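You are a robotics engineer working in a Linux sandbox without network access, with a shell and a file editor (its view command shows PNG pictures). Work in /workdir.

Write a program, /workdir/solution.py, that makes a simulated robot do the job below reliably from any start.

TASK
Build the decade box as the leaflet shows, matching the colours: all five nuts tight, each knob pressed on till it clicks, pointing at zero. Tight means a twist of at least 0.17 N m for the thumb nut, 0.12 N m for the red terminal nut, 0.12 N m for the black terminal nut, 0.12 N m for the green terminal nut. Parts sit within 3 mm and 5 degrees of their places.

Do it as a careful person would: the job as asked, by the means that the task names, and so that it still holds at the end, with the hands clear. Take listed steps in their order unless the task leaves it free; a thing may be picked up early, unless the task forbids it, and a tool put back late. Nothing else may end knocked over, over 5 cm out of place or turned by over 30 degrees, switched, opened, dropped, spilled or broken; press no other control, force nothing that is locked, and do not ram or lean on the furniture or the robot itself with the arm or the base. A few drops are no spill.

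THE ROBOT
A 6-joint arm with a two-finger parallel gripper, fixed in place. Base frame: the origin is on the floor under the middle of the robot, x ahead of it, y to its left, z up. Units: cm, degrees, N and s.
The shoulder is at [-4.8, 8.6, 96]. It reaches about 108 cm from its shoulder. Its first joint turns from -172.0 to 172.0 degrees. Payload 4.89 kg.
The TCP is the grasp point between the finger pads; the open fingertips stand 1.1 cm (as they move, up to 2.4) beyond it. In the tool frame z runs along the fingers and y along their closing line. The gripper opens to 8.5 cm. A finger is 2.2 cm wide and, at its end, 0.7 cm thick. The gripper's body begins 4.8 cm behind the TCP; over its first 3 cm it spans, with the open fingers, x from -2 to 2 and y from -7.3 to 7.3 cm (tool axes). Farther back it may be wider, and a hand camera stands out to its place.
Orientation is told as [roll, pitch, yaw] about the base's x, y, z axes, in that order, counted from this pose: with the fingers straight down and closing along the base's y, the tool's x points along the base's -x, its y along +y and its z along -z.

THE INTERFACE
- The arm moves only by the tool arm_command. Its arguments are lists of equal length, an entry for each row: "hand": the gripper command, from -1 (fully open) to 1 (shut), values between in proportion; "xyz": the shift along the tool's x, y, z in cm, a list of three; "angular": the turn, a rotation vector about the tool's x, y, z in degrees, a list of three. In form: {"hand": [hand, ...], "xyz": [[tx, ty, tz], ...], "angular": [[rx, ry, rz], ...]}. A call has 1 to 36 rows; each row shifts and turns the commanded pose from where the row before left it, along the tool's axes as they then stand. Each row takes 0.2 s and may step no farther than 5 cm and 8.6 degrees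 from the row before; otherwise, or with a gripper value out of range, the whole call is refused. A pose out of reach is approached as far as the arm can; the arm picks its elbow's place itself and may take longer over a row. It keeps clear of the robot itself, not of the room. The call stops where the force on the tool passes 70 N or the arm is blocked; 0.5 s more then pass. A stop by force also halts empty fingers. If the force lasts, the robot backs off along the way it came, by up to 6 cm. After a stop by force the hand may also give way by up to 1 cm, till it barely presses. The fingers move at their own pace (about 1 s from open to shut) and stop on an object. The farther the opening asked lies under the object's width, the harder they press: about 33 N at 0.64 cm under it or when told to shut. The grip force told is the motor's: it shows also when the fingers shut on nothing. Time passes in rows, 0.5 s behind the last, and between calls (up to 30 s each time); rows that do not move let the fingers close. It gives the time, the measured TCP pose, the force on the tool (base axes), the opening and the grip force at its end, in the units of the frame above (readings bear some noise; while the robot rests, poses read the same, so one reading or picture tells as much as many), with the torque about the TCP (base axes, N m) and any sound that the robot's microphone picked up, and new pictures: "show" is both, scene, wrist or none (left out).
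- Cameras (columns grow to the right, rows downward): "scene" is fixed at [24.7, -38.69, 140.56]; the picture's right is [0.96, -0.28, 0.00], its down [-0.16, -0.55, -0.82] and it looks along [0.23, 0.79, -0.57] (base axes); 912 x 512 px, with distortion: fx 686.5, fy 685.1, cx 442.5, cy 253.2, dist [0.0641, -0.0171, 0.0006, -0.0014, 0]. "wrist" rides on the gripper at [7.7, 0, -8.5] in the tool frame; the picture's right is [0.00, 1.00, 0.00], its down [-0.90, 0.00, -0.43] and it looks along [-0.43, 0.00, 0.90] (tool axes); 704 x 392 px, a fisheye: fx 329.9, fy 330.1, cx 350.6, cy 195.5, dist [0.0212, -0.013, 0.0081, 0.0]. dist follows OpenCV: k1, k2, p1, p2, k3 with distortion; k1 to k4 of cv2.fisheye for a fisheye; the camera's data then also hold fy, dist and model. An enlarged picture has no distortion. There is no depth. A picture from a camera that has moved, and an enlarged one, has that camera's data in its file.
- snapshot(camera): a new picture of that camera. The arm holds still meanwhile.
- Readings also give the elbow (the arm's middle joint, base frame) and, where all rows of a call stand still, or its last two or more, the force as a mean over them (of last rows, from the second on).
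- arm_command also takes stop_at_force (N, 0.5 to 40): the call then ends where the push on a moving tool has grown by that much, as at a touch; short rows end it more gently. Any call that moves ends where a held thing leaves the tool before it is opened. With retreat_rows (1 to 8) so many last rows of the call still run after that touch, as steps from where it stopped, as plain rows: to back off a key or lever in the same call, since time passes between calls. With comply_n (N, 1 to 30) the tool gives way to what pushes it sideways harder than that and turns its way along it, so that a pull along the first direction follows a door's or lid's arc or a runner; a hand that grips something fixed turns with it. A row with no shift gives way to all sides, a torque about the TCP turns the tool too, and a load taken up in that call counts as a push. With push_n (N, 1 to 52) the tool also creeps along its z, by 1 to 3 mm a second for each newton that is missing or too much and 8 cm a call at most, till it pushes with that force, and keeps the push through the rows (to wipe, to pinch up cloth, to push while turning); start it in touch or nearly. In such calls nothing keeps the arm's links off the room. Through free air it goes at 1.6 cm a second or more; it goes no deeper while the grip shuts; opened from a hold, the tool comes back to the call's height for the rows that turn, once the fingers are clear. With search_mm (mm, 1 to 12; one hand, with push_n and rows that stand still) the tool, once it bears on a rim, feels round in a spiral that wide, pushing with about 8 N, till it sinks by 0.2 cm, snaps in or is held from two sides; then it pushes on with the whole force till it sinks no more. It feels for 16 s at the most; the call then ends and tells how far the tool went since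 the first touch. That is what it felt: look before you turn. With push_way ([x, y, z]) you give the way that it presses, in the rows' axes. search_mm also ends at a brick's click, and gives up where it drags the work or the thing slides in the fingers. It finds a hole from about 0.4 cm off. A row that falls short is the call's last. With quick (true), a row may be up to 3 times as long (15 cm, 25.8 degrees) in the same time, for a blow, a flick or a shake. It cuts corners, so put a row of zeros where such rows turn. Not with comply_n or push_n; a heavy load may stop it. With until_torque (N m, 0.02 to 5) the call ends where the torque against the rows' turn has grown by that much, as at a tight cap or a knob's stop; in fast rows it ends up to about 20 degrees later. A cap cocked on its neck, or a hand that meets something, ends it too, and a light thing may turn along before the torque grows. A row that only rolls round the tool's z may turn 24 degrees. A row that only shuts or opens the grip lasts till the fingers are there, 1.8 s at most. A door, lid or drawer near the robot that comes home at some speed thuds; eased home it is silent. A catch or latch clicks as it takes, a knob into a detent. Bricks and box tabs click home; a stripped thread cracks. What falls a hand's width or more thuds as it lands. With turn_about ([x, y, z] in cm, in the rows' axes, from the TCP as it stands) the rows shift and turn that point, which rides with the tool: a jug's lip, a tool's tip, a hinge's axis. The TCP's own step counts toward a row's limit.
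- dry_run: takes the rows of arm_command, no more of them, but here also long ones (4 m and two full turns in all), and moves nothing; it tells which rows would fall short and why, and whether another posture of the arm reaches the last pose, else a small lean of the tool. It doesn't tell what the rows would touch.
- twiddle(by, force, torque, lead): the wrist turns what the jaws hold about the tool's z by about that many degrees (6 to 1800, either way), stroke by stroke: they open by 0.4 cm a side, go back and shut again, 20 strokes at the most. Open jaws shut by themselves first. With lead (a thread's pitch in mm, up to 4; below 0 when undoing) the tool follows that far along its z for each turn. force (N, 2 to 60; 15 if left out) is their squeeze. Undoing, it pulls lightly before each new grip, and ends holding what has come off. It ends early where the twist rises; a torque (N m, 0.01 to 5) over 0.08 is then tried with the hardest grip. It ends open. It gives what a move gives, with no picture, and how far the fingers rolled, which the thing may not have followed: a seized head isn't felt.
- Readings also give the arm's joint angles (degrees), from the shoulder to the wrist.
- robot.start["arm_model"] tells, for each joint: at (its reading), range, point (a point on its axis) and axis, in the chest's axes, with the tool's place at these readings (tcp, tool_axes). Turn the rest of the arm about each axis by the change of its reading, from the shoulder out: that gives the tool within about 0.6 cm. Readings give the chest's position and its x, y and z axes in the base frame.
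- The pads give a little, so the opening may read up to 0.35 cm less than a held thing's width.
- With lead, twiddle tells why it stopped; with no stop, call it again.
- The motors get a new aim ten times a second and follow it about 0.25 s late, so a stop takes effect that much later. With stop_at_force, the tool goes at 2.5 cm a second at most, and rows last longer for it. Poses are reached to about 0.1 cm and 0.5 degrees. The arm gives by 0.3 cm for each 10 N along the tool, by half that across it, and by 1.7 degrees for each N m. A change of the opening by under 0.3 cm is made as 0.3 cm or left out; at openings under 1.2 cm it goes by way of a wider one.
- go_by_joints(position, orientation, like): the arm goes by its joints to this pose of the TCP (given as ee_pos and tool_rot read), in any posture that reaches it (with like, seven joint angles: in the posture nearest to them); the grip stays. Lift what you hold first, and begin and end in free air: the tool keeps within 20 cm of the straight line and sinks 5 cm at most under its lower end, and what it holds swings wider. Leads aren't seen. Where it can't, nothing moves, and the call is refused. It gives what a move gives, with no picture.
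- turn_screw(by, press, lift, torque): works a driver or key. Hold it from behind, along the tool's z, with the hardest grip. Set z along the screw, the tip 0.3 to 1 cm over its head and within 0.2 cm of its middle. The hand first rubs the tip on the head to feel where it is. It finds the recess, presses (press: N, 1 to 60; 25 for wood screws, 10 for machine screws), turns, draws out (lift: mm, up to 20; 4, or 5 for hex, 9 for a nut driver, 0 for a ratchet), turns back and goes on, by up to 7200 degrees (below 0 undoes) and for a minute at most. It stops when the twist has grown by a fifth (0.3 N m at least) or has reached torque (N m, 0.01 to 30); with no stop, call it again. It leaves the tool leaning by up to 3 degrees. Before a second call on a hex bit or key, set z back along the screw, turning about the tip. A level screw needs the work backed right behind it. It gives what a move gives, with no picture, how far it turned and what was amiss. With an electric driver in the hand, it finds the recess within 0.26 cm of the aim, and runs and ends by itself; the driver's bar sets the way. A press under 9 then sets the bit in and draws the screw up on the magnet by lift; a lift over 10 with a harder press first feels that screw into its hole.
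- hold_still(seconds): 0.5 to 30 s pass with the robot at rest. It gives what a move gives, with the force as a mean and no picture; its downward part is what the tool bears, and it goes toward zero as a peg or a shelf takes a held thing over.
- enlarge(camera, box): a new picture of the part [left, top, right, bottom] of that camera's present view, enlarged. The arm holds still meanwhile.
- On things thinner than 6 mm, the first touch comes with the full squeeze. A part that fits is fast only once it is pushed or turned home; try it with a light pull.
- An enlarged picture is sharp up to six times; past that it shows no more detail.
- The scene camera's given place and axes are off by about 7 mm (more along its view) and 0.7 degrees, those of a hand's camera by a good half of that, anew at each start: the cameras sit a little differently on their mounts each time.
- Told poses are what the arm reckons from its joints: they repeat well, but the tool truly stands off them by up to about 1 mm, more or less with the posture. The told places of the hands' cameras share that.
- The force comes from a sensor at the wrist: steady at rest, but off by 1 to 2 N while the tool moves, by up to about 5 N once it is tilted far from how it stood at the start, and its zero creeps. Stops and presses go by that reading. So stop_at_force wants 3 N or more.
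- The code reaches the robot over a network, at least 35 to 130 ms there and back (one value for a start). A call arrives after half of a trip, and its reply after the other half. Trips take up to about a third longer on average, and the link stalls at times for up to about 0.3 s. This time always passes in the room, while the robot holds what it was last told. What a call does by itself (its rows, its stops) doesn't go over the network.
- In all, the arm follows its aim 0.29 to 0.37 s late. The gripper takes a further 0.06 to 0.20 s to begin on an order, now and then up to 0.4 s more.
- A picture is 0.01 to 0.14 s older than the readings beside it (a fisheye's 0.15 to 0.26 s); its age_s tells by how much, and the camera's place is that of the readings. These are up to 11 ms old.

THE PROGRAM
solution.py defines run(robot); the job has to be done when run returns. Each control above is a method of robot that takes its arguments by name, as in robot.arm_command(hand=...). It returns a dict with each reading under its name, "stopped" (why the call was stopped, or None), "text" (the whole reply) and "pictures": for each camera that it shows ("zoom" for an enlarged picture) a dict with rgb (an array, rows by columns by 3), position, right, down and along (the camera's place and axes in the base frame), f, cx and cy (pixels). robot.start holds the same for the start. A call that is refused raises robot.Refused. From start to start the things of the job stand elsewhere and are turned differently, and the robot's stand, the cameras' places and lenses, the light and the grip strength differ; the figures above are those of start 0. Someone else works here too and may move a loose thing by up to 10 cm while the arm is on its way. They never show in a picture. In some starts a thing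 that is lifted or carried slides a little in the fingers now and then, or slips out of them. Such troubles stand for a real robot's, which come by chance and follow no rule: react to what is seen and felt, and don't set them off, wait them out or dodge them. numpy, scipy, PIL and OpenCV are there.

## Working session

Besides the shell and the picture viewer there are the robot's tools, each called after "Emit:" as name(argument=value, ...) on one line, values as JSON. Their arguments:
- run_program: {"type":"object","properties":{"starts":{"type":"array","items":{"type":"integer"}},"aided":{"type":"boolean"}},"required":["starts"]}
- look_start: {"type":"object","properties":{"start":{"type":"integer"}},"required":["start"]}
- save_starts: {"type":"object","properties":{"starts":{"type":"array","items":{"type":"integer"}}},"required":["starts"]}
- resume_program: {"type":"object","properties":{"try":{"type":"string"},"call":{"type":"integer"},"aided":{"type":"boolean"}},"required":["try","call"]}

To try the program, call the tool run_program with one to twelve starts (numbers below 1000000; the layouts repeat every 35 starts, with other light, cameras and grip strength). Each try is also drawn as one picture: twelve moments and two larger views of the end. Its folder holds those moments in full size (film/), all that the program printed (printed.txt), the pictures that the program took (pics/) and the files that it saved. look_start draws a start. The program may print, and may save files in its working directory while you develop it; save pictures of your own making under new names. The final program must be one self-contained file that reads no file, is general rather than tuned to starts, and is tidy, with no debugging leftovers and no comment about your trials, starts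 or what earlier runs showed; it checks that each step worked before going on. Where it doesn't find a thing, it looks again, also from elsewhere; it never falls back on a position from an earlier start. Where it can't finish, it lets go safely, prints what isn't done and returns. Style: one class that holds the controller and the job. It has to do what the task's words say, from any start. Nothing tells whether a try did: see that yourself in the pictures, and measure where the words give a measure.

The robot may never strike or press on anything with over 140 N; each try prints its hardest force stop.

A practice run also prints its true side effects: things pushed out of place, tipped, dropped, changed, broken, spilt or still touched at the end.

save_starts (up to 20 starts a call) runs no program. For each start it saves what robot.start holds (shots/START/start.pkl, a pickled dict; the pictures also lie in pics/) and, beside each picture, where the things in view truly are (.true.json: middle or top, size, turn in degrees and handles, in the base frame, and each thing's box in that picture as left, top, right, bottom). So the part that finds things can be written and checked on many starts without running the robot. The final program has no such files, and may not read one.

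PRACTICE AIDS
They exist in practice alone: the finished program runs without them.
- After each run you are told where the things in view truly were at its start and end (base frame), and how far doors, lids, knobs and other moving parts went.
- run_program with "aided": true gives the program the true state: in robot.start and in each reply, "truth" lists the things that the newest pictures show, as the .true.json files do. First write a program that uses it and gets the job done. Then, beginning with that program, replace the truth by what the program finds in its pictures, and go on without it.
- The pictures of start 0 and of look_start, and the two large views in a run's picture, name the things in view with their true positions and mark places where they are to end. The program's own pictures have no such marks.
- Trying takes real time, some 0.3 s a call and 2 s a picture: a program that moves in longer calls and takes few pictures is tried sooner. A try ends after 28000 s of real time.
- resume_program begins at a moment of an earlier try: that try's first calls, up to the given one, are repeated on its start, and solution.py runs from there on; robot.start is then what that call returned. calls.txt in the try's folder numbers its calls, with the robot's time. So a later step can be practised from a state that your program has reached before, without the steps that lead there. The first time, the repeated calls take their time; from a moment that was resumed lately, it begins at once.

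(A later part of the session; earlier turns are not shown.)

View /workdir/dev/look.png

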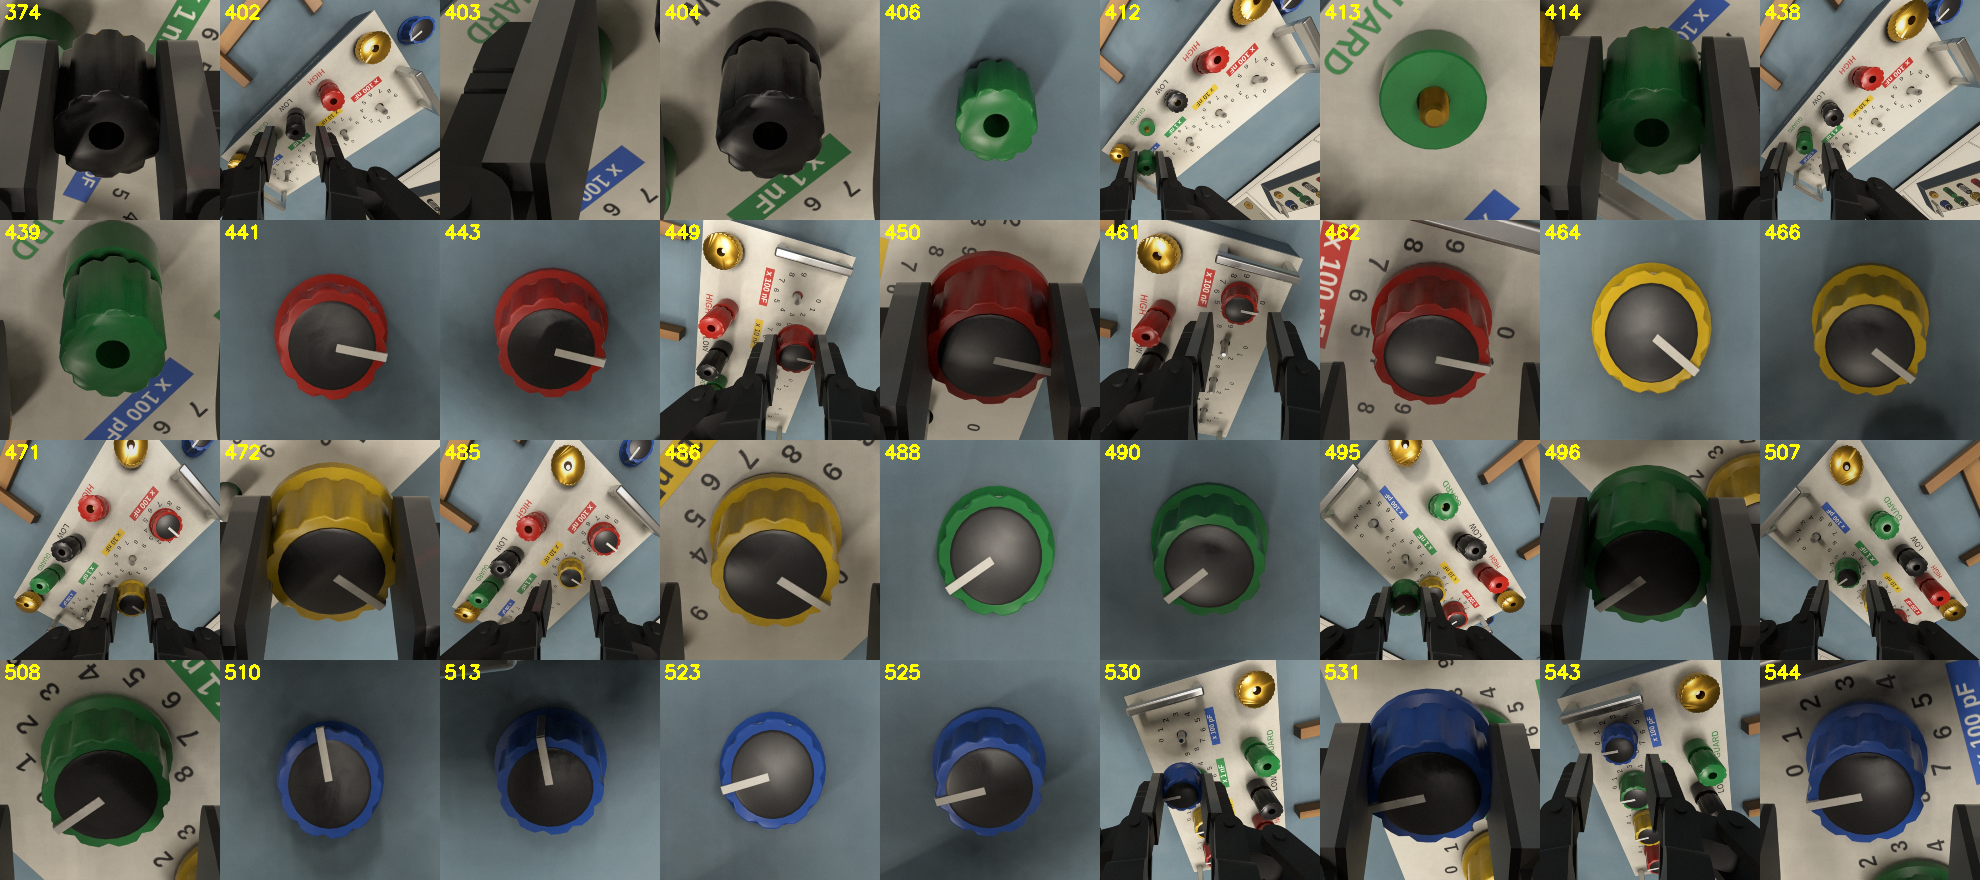

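```bash
cd /workdir; md5sum solution.py dev/solution_032.py; wc -l src/*.py solution.py; ls; ls tries 2>/dev/null | tail -20
```

```text
715e16a2e65bd6685c9bc0a077188630  solution.py
715e16a2e65bd6685c9bc0a077188630  dev/solution_032.py
    89 src/a_geometry.py
   314 src/b_models.py
   195 src/c_pictures.py
   223 src/d_finding.py
   824 src/e_builder.py
  1645 solution.py
  3290 total
debug.txt
dev
pics
runs
shots
solution.py
src
start0
view
```

```bash
cd /workdir; sed -n 1,420p src/e_builder.py
```

```text
# ---------------------------------------------------------------- the robot and the job

BENCH_GUESS = 74.0          # only for the first look; the bench's height is then measured
UPPER_ARM, FOREARM = 42.5, 39.2
LEAST_STRETCH, MOST_STRETCH = 16.0, 81.3    # from the shoulder to the wrist
MOST_ROLL, STROKE = 169.0, 162.0    # of the last joint, either way: to get somewhere, and to spin a nut
CLEARANCE = 0.9             # how much wider than a part the fingers open to take it
CARRY_HEIGHT = 8.2          # of the lowest point of the hand or its load, over the bench
MOST_LEAN = 50.5            # of the hand; any more, and the wrist comes down to the bench
LINK_RADIUS = 6.4           # the room that the forearm and the wrist need round their middle lines
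BARRED = 100                # the cost of a pose that mustn't be taken
DETOUR = 1.0                # the cost of standing a part elsewhere for a better grip
NUDGES = [(0, 0), (0.12, 0), (-0.12, 0), (0, 0.12), (0, -0.12)]


class DecadeBoxBuilder:
    """The controller, what it knows of the bench, and the job."""

    def __init__(self, robot):
        self.robot = robot
        self.note(robot.start)
        self.aim, self.hand = self.tool.copy(), 8.5
        self.shoulder = np.add(robot.start["chest position"], robot.start["arm_model"]["point"][0])
        self.lens = make_view(robot.start["pictures"]["wrist"], np.eye(4))
        self.camera, self.mount = inverse(self.tool) @ self.lens.told, np.eye(4)
        self.mats = []                          # the bench mat's colour in the whole pictures so far
        self.parts = list_parts()
        self.panel = next(part for part in self.parts if part.kind == "panel")
        self.bench, self.case, self.rest, self.site = BENCH_GUESS, None, None, None
        self.ground = self.distances = self.bare = None
        self.load = self.held = None            # the part in the fingers, and its pose in the tool frame
        self.taken_from = None                  # its pose before that
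        self.play = np.eye(4)                   # the case's pose as seen from the panel that lies on it

    # ------------------------------------------------------------ moving

    def note(self, reply):
        self.reply, self.opening = reply, reply["gripper_width"]
        turn = Rotation.from_euler("xyz", reply["tool_rot"], degrees=True).as_rotvec(degrees=True)
        self.tool = pose(reply["ee_pos"], turn=turn) @ FINGERS_DOWN

    def posture(self, tool):
        """For a pose of the tool: the arm's stretch, its first and last joints, the line of its last links."""
        wrist = tool[:3, 3] - 24.2 * tool[:3, 2] - self.shoulder
        pan = bearing_of(wrist) - np.degrees(np.arcsin(min(1, 13.4 / length(wrist[:2]))))
        link = np.cross(heading(pan + 90), tool[:3, 2])
        link /= length(link)
        forearm = wrist + 10 * link - 13.4 * heading(pan + 90)
        return SimpleNamespace(stretch=length(forearm), pan=pan, roll=-bearing_of(link @ tool[:3, :3]),
                               links=self.shoulder + [wrist, wrist + 11.5 * link, forearm, 0.7 * forearm])

    def cramped(self, tool):
        """Whether the pose is so near that the wrist, or the elbow swung back, would meet the robot's body."""
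        posture = self.posture(tool)
        stretch, height = posture.stretch, posture.links[2, 2] - self.shoulder[2]
        if stretch < LEAST_STRETCH + tilt_of(tool @ FINGERS_DOWN) / 5:
            return True
        bend = np.arccos(min(1, (UPPER_ARM ** 2 + stretch ** 2 - FOREARM ** 2) / (2 * UPPER_ARM * stretch)))
        return np.degrees(np.arcsin(height / stretch) + bend) > np.interp(posture.pan, [10, 35], [130, 105])

    def reaches(self, tool, spare=0.0):
        posture = self.posture(tool)
        return posture.stretch < MOST_STRETCH - spare and abs(posture.roll) < MOST_ROLL and not self.cramped(tool)

    def turning(self, tool):
        """A small cost for the roll of the wrist that it takes to get there."""
        return abs(self.posture(tool).roll - self.posture(self.aim).roll) / 2000

    def within_reach(self, tool):
        """The pose, moved away from the robot or towards it as far as it takes to reach it."""
        outward = 0.1 * heading(bearing_of(tool[:3, 3] - self.shoulder))
        while self.cramped(tool):
            tool = shifted(tool, outward)
        while self.posture(tool).stretch > MOST_STRETCH and length((tool[:3, 3] - self.shoulder)[:2]) > 30:
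            tool = shifted(tool, -outward)
        return tool

    def path(self, start, goal, step=4.5, pivot=(0, 0, 0)):
        """Rows that take the tool's point `pivot` along a line, rolling the way that the last joint allows."""
        a, b = start @ pose(pivot), goal @ pose(pivot)
        swing = np.cross(a[:3, 2], b[:3, 2])
        swing *= np.degrees(np.arctan2(length(swing), a[:3, 2] @ b[:3, 2])) / max(length(swing), 1e-9)
        before, after = self.posture(start), self.posture(goal)
        twist = after.roll - before.roll - wrap(after.pan - before.pan)
        twist += wrap(yaw_of(inverse(pose(turn=swing) @ a) @ b) - twist)
        count = 1 + int(max(length(b[:3, 3] - a[:3, 3]) / step, length(swing) / 5, any(pivot) * abs(twist) / 6))
        spin = twist - np.clip(twist, -6.5 * count, 6.5 * count)
        shares = [(i / count, float(i > count // 2)) for i in range(1, count + 1)]
        spins = int(np.ceil(abs(spin) / 22))
        shares[count // 2:count // 2] = [(count // 2 / count, i / spins) for i in range(1, spins + 1)]
        rows = []
        for along, spun in shares:
            row = pose(turn=swing * along) @ a @ pose(yaw=(twist - spin) * along + spin * spun)
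            row[:3, 3] = a[:3, 3] + along * (b[:3, 3] - a[:3, 3])
            rows.append(row @ inverse(pose(pivot)))
        return rows

    def send(self, rows, hands=None, **options):
        """Runs the rows, which are poses of the tool. Tells whether a touch or a twist ended them early."""
        hands = [float(1 - opening / 4.25) for opening in hands or [self.hand] * len(rows)]
        for first in range(0, len(rows), 36):
            batch, last = rows[first:first + 36], first + 36 >= len(rows)
            steps = [inverse(a) @ b for a, b in zip([self.aim, *batch], batch)]
            self.note(self.robot.arm_command(
                hand=hands[first:first + 36], xyz=[step[:3, 3].round(5).tolist() for step in steps],
                angular=[turn_of(step).round(5).tolist() for step in steps],
                **{name: value for name, value in options.items() if last or name != "show"}))
            stopped, short = self.reply["stopped"] or "", "out of reach" in self.reply["text"]
            if "on the row's line" in stopped and length(batch[-1][:3, 3] - self.aim[:3, 3]) > 0.01:
                way = batch[-1][:3, 3] - self.aim[:3, 3]
                self.aim = shifted(batch[-1], way * ((self.tool - batch[-1])[:3, 3] @ way) / (way @ way))
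            else:
                self.aim = self.tool.copy() if stopped or short else batch[-1]
            if self.load and (self.opening < self.load.width / 3 or "left the tool" in stopped):
                lost, self.load = self.load, None
                lost.last_seen = self.tool[:3, 3]
                raise RuntimeError(f"the {lost.name} slipped out of the fingers")
            if stopped and "asked" not in stopped:
                raise RuntimeError(f"the arm was {stopped}")
            if "stop_at_force" in options and "leant on" in self.reply["text"]:
                raise RuntimeError("the arm touched something")
            if short and length((self.tool - batch[-1])[:3, 3]) > 1:
                raise RuntimeError("the arm couldn't get there")
            if stopped:
                return True
        return False

    def move(self, goal, step=4.5, still=0, **options):
        """Goes straight to the goal, `step` cm a row, and then stands still for so many rows."""
        return self.send(self.path(self.aim, goal, step) + [goal] * still, **options)

    def grip(self, opening):
        self.hand = min(opening, 8.5)
        self.send([self.aim])

    def trim(self, share):
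        """Takes part of the miss between the aim and the measured pose as the aim's own error."""
        miss = inverse(self.aim) @ self.tool
        self.aim = self.aim @ pose(share * miss[:3, 3], turn=share * turn_of(miss))

    def settle(self, goal):
        """Brings the held part to rest as near to its place at this tool pose as the joints allow."""
        for _ in range(4):
            above = shifted(goal, 0.3 * UP)
            self.send(self.path(self.aim, above, 1.5) + [above] + self.path(above, goal, 0.11))
            miss = inverse(goal @ self.held) @ self.tool @ self.held
            if length(miss[:2, 3]) < 0.04 and abs(miss[2, 3]) < 0.1 and length(turn_of(miss)) < 0.4:
                return
            self.trim(0.6)

    def body(self):
        """Points that fill the hand and its load, in the tool frame."""
        load = [apply(self.held, fill(self.load.shape))] if self.load else []
        return np.concatenate([hand_points(max(self.opening, self.hand)), *load])

    def raised(self, tool, height=CARRY_HEIGHT):
        """The pose, lifted until the hand and its load are at least this high over the bench."""
        body = self.body()
        tool = self.within_reach(shifted(tool, max(0, self.bench + height - apply(tool, body)[:, 2].min()) * UP))
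        while self.room(apply(tool, body), self.load).min() < 0.5 and tool[2, 3] < self.bench + 20:
            tool = self.within_reach(shifted(tool, UP))
        return tool

    def travel(self, goal, **options):
        """Goes up, across at the lowest height that is clear of everything, and down to the goal."""
        pivot = tuple(self.held[:3, 3]) if self.load is self.panel else (0, 0, 0)
        body = self.body()
        for height in (CARRY_HEIGHT, 10.5, 13, 16):
            start, end = self.raised(self.aim, height), self.raised(goal, height)
            across = self.path(start, end, 3 if self.load else 4.5, pivot)
            points = np.concatenate([apply(row, body) for row in self.path(start, end, 1.5, pivot)])
            if self.room(points[points[:, 2] < self.bench + 15], self.load).min(initial=9) > 0.7:
                break
        self.send(self.path(self.aim, start, 2) + [start] + across + self.path(end, goal, 2) + [goal], **options)
        self.trim(0.3)

    # ------------------------------------------------------------ what stands where

    def place_of(self, part, height):
        return self.case @ pose([*part.seat, height])

    def scene(self, but=None):
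        """The things that have a model, as (shape, pose)."""
        things = [(case_shape(), self.case)] if self.case is not None else []
        if self.panel.placed:
            things = [([block("steel", (11, 5.6), 0, RIM), *pin_shape()], self.case), (rest_shape(), self.rest)]
        for part in self.parts:
            if part is not but and part.placed:
                things.append((part.shape, self.place_of(part, part.home)))
            elif part is not but and part.pose is not None:
                things.append((part.shape, part.pose))
        return things

    def room(self, points, but=None, most=3.0):
        """How far each point is from the nearest thing, the bench apart."""
        gap = gaps(self.scene(but), points, most)
        if self.distances is not None:
            step = length(self.ground[1, 0] - self.ground[0, 0])
            cells = apply(inverse(self.site), points) / step + [*(np.array(self.bare.shape) - 1) / 2, 0]
            mapped = ndimage.map_coordinates(self.distances, np.moveaxis(cells, -1, 0), order=1, mode="nearest")
            gap = np.minimum(gap, np.where(cells[..., 2] < self.distances.shape[2], mapped, np.inf))
        return gap

    def crowding(self, tool, opening, but):
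        """What it costs to put the hand there: nothing with room to spare, 1 or more where it would touch.

        The arm's links feel nothing, so a pose where they would touch is barred.
        """
        hand, joints = apply(tool, hand_points(opening)), self.posture(tool).links
        links = np.linspace(joints[:-1], joints[1:], 14).reshape(-1, 3)
        spare = np.minimum(self.room(links, but, LINK_RADIUS + 2), links[:, 2] - self.bench).min() - LINK_RADIUS
        lowest = self.bench + np.where(length(hand - tool[:3, 3]) > 6, 1.5, 0.1)
        if spare < 0 or (hand[:, 2] < lowest).any():
            return BARRED
        squeeze = np.maximum(1.2 - self.room(hand, but), 0)
        return squeeze.max() ** 3 + 3 * (squeeze ** 2).mean() + max(0, 1 - spare / 2) ** 2

    def floor(self):
        """The points of the ground, lifted where the case or the panel covers them."""
        floor = self.ground.copy()
        plates = [(self.case, PANEL_TOP)] if self.panel.placed else [(self.case, BOARD_TOP), (self.panel.pose, 0.2)]
        for frame, face in plates:
            covered = (abs(apply(inverse(frame), self.ground)[..., :2]) < (10.8, 5.4)).all(axis=-1)
            floor[covered, 2] = frame[2, 3] + face
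        return floor

    # ------------------------------------------------------------ looking

    def view_of(self, picture):
        usual = np.median(self.mats, axis=0) if self.mats else None
        view = make_view(picture, self.mount, [(finger_shape(self.opening), self.tool)], usual)
        if view.fisheye is not None:
            self.mats.append(view.mat)
        return view

    def look_from(self, place, yaw):
        """A whole wrist picture from high over this place."""
        tool = self.within_reach(pose([*place[:2], self.bench + 30], yaw) @ FINGERS_DOWN)
        self.hand = 8.5
        self.travel(tool, show="wrist")
        return self.view_of(self.reply["pictures"]["wrist"])

    def zoom(self, points):
        """An enlarged wrist picture that holds these points."""
        self.lens.frame = self.tool @ self.camera @ self.mount
        pixels, size = project(self.lens, points), np.array(self.lens.looks.shape[::-1])
        low, high = np.clip(pixels.min(axis=0), 0, size - 30), np.clip(pixels.max(axis=0), 30, size)
        reply = self.robot.enlarge(camera="wrist", box=[int(value) for value in (*low, *high)])
        return self.view_of(reply["pictures"]["zoom"])

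    def zoom_on(self, shape, frame, margin):
        points = fill(shape)
        return self.zoom(apply(frame, points[:, None] + margin * np.r_[np.eye(3), -np.eye(3)]).reshape(-1, 3))

    def first_looks(self):
        """The scene camera's picture, then wrist pictures from far and near, round where that camera points."""
        scene = self.robot.start["pictures"]["scene"]
        yield make_view(scene, np.eye(4))
        eye, along = np.array(scene["position"]), np.array(scene["along"])
        spot = eye + along * (self.bench - eye[2]) / along[2]
        for way in bearing_of(spot - self.shoulder) + np.array([0, 25, -25, 50, -50]):
            for radius in (56, 38):
                yield self.look_from(self.shoulder + radius * heading(way), way)

    def panel_in(self, view):
        level = np.array([*self.tool[:2, 3], self.bench + PANEL_REST])
        return find_plate([view], self.panel.shape, level, 0.2, "light")

    def find_panel(self):
        """Looks till the panel is seen, and is seen there again from one side or the other. Gives those views."""
        for guess in map(self.panel_in, self.first_looks()):
            if guess is None:
                continue
            middle, way = guess[:3, 3], bearing_of(guess[:3, 3] - self.shoulder)
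            views = [self.look_from(middle - 5 * heading(way) + side * heading(way + 90), way) for side in (22, -22)]
            for seen in map(self.panel_in, views):
                if seen is not None and close(guess, seen, 6, 10):
                    self.panel.pose = seen
                    return views
        raise RuntimeError("the dial panel wasn't found")

    def calibrate(self, views):
        """Measures the camera's mount and the bench's height on the panel, from these views and closer ones."""
        middle, way = self.panel.pose[:3, 3], bearing_of(self.panel.pose[:3, 3] - self.shoulder)
        for swing, tilt, distance in ((0, 0, 38), (-100, -15, 27), (0, 20, 23), (100, -15, 27)):
            tool = pose(yaw=way + swing, turn=(0, tilt, 0)) @ FINGERS_DOWN
            camera = tool @ self.camera @ pose(turn=(14, 0, 0))
            self.travel(self.within_reach(shifted(tool, middle - distance * camera[:3, 2] - camera[:3, 3])))
            views.append(self.zoom_on(self.panel.shape[:1], self.panel.pose, 1.5))
        self.mount, self.panel.pose = sit_of_camera(views, self.panel.pose)
        self.bench, self.rest = self.panel.pose[2, 3] - PANEL_REST, self.panel.pose
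        outward = yaw_of(self.panel.pose) + 90
        outward += 180 * (abs(wrap(outward - way)) > 90)
        self.site = pose([*self.panel.pose[:2, 3], self.bench], outward) @ pose([12, 0, 0])
        self.ground = apply(self.site, grid(42, 58, 0.5))

    def survey(self, wide=False):
        """Looks over the bench from six places: finds the case, the panel and the loose parts, maps the rest."""
        stations = [(-17, 24), (4, 24), (4, 0), (4, -24), (-17, -24), (-17, 0)]
        if wide:
            stations = [(-24, 36), (-6, 40), (8, 14), (8, -14), (-6, -40), (-24, -36), (-24, -12), (-24, 12)]
        views = [self.look_from(apply(self.site, [x, y, 0]), yaw_of(self.site)) for x, y in stations]
        self.find_case_and_panel(views)
        loose = [part for part in self.parts if not part.placed and part is not self.panel]
        for part in loose:
            part.last_seen, part.pose = part.last_seen if part.pose is None else part.pose[:3, 3], None
        find_parts(views, self.floor(), loose, self.scene())
        inside = ([block("steel", (11, 5.6), 0, RIM)], self.case)
        under = [] if self.panel.placed else [([block("white", (11, 5.6), -PANEL_REST, 0)], self.panel.pose)]
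        self.distances, self.bare = map_obstacles(views, self.ground, [inside, *under, *self.scene()])

    def find_case_and_panel(self, views):
        """Sets the poses of the case and, while it is loose, of the panel."""
        panel, level = self.panel, self.site[:3, 3]
        if panel.placed:
            case = find_plate(views, panel.shape, level + RIM * UP, 0.2, "light")
        else:
            case = find_plate(views, case_shape(), level, BOARD_TOP, "green")
            found = find_plate(views, panel.shape, level + PANEL_REST * UP, 0.2, "light",
                               panel.rests if panel.upset else panel.rests[:1])
            if found is None:
                panel.upset = True
                raise RuntimeError("the panel wasn't found")
            on_its_rest = tilt_of(found) < 2 and abs(found[2, 3] - self.bench - PANEL_REST) < 0.5
            panel.pose = pose([*found[:2, 3], self.bench + PANEL_REST], yaw_of(found)) if on_its_rest else found
        if case is not None:
            self.case = pose([*case[:2, 3], self.bench], yaw_of(case))
        elif not self.panel_hides_case():
            raise RuntimeError("the case wasn't found")

    def panel_hides_case(self):
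        if self.case is None or self.panel.pose is None:
            return False
        return (abs(apply(inverse(self.case), self.panel.pose[:3, 3])[:2]) < (20, 10)).all()

    def measure_case(self):
        """Measures the case afresh from where the hand is: by its inside, or by the panel and the posts."""
        others = [(self.load.shape, self.tool @ self.held)] if self.load else []
        placed = [part for part in self.parts if part.placed and part is not self.panel]
        if self.panel.placed:
            others += [(part.shape, self.place_of(part, part.home)) for part in placed if part.kind != "deck"]
            lid = self.fit_plate(self.panel.shape, self.case @ inverse(self.play) @ pose(RIM * UP), 0, others)
            self.measure_play(lid, others)
            self.case = lid @ pose(-RIM * UP) @ self.play
        else:
            decks = [solid for deck in placed for solid in shape_at(deck.shape, [*deck.seat, deck.home])]
            shadow = [block("hand", (11.3, 5.9), 0, 0.3)]
            found = self.fit_plate(case_shape() + decks, self.case, 0.2, [*others, (shadow, self.case)])
            self.case = pose([*found[:2, 3], self.bench], yaw_of(found))

    def fit_plate(self, shape, guess, rise, others):
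        """The pose of the case or its panel in a new picture; its height may be off by `rise`."""
        view = self.zoom_on([block("steel", (10, 5), RIM * self.panel.placed, RIM)], self.case, 0.5)
        result = max((fit([view], shape, guess, (1, 1, rise, 0, 0, 3), others, (*coarse, 0.12, 0.06, 0.04), 0.2)
                      for coarse in ((0.6, 0.3), ())), key=lambda result: result.support)
        if result.share < 0.35:
            raise RuntimeError("the case isn't where it was")
        return result.pose

    def measure_play(self, lid, others):
        """Measures how the bare posts stand in the panel's holes."""
        box = lid @ pose(-RIM * UP)
        posts = [disc("brass", 0.24, 5.8, POST_TOP - 0.1, part.seat) for part in self.parts
                 if part.kind == "terminal nut" and not part.placed]
        if posts:
            found = fit([self.zoom_on(posts, box, 1)], posts, box, (0.2, 0.2, 0, 0, 0, 0),
                        [(self.panel.shape, lid), *others], (0.15, 0.08, 0.04), 0.05)
            if found.share > 0.5 and length((found.pose - box)[:3, 3]) < 0.2:
                self.play = inverse(box) @ found.pose

    def measure_loose(self, part, any_turn=False):
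        """Measures a loose part from close by, with the hand over it."""
        others, guess = self.scene(part), part.pose
        view = self.zoom_on(part.shape, guess, 1.2)
        if part is not self.panel:
            guess = match([view], part.shape, turned(np.eye(4), guess[:3, 3], 30, True) if any_turn else [guess],
                          others, 0.8, 0.1)[1]
        if any_turn:
            guess = best_turn([view], part, guess, others)
        result = fit([view], part.shape, guess, (1, 1, 0, 0, 0, 8 * part.keyed), others,
                     (0.4, 0.2, 0.1, 0.05, 0.04), 0.2 if part is self.panel else 0.1)
        if result.share < 0.5:
            raise RuntimeError(f"the {part.name} isn't where it was")
        part.pose = result.pose

    def inspect(self, part):
        """Finds how a part that may have fallen lies, from close by and from three sides."""
        place, others, views = footing(part.shape, part.pose), self.scene(part), []
        self.hand = 8.5
        for swing in (-100, 0, 100):
            self.travel(self.raised(pose(place, bearing_of(place - self.shoulder) + swing) @ FINGERS_DOWN))
            views.append(self.zoom_on([disc("bench", bounds(part.shape)[1], 0, 2)], pose(place), 1.5))
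        result = find_rest(views, part, place, others, self.bench)
        if result.share < 0.38:
            part.not_at.append(place)
            raise RuntimeError(f"the {part.name} isn't where it seemed to be")
        height = footing(part.shape, result.pose)[2] - self.bench
        part.pose, part.not_at = shifted(result.pose, -height * (height < 0.3) * UP), []
        if tilt_of(part.pose) < 6:
            part.pose, part.upset = pose(footing(part.shape, part.pose), yaw_of(part.pose)), height > 0.3
        if tilt_of(part.pose) < 35:
            part.pose = best_turn(views, part, part.pose, others)

    def measure_load(self):
        """Measures how the part lies in the fingers now; it may have slid down or swung in them."""
        part, guess, others = self.load, self.tool @ self.held, self.scene(self.load)
        view = self.zoom_on(part.shape, guess, 0.8)
        spacing, large = 0.2 if part is self.panel else 0.07, part.kind in ("deck", "panel")
        twist = 8 * (part.keyed and part.kind != "deck")
        best = fit([view], part.shape, guess, (0.3, 0.3, 0.3 * large, 3 * large, 3 * large, twist),
                   others, (0.15, 0.08, 0.04), spacing)
        needed = best.share + (0.03 if large else 0.12)
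        slides = [(0, 0)] + [(depth, swing) for depth in (0, 0.6) for swing in (-10, 10) if best.share < 0.65]
        for depth, swing in slides:
            guess = self.tool @ pose([0, 0, 1.5 + depth], turn=(0, swing, 0)) @ pose([0, 0, -1.5]) @ self.held
            slid = fit([view], part.shape, guess, (1, 1, 1, 10, 10, 8 * part.keyed),
                       others, (0.6, 0.6, 0.3, 0.15, 0.08, 0.04), spacing)
            if slid.share > needed:
                best, needed = slid, slid.share
        if best.share < 0.5:
```

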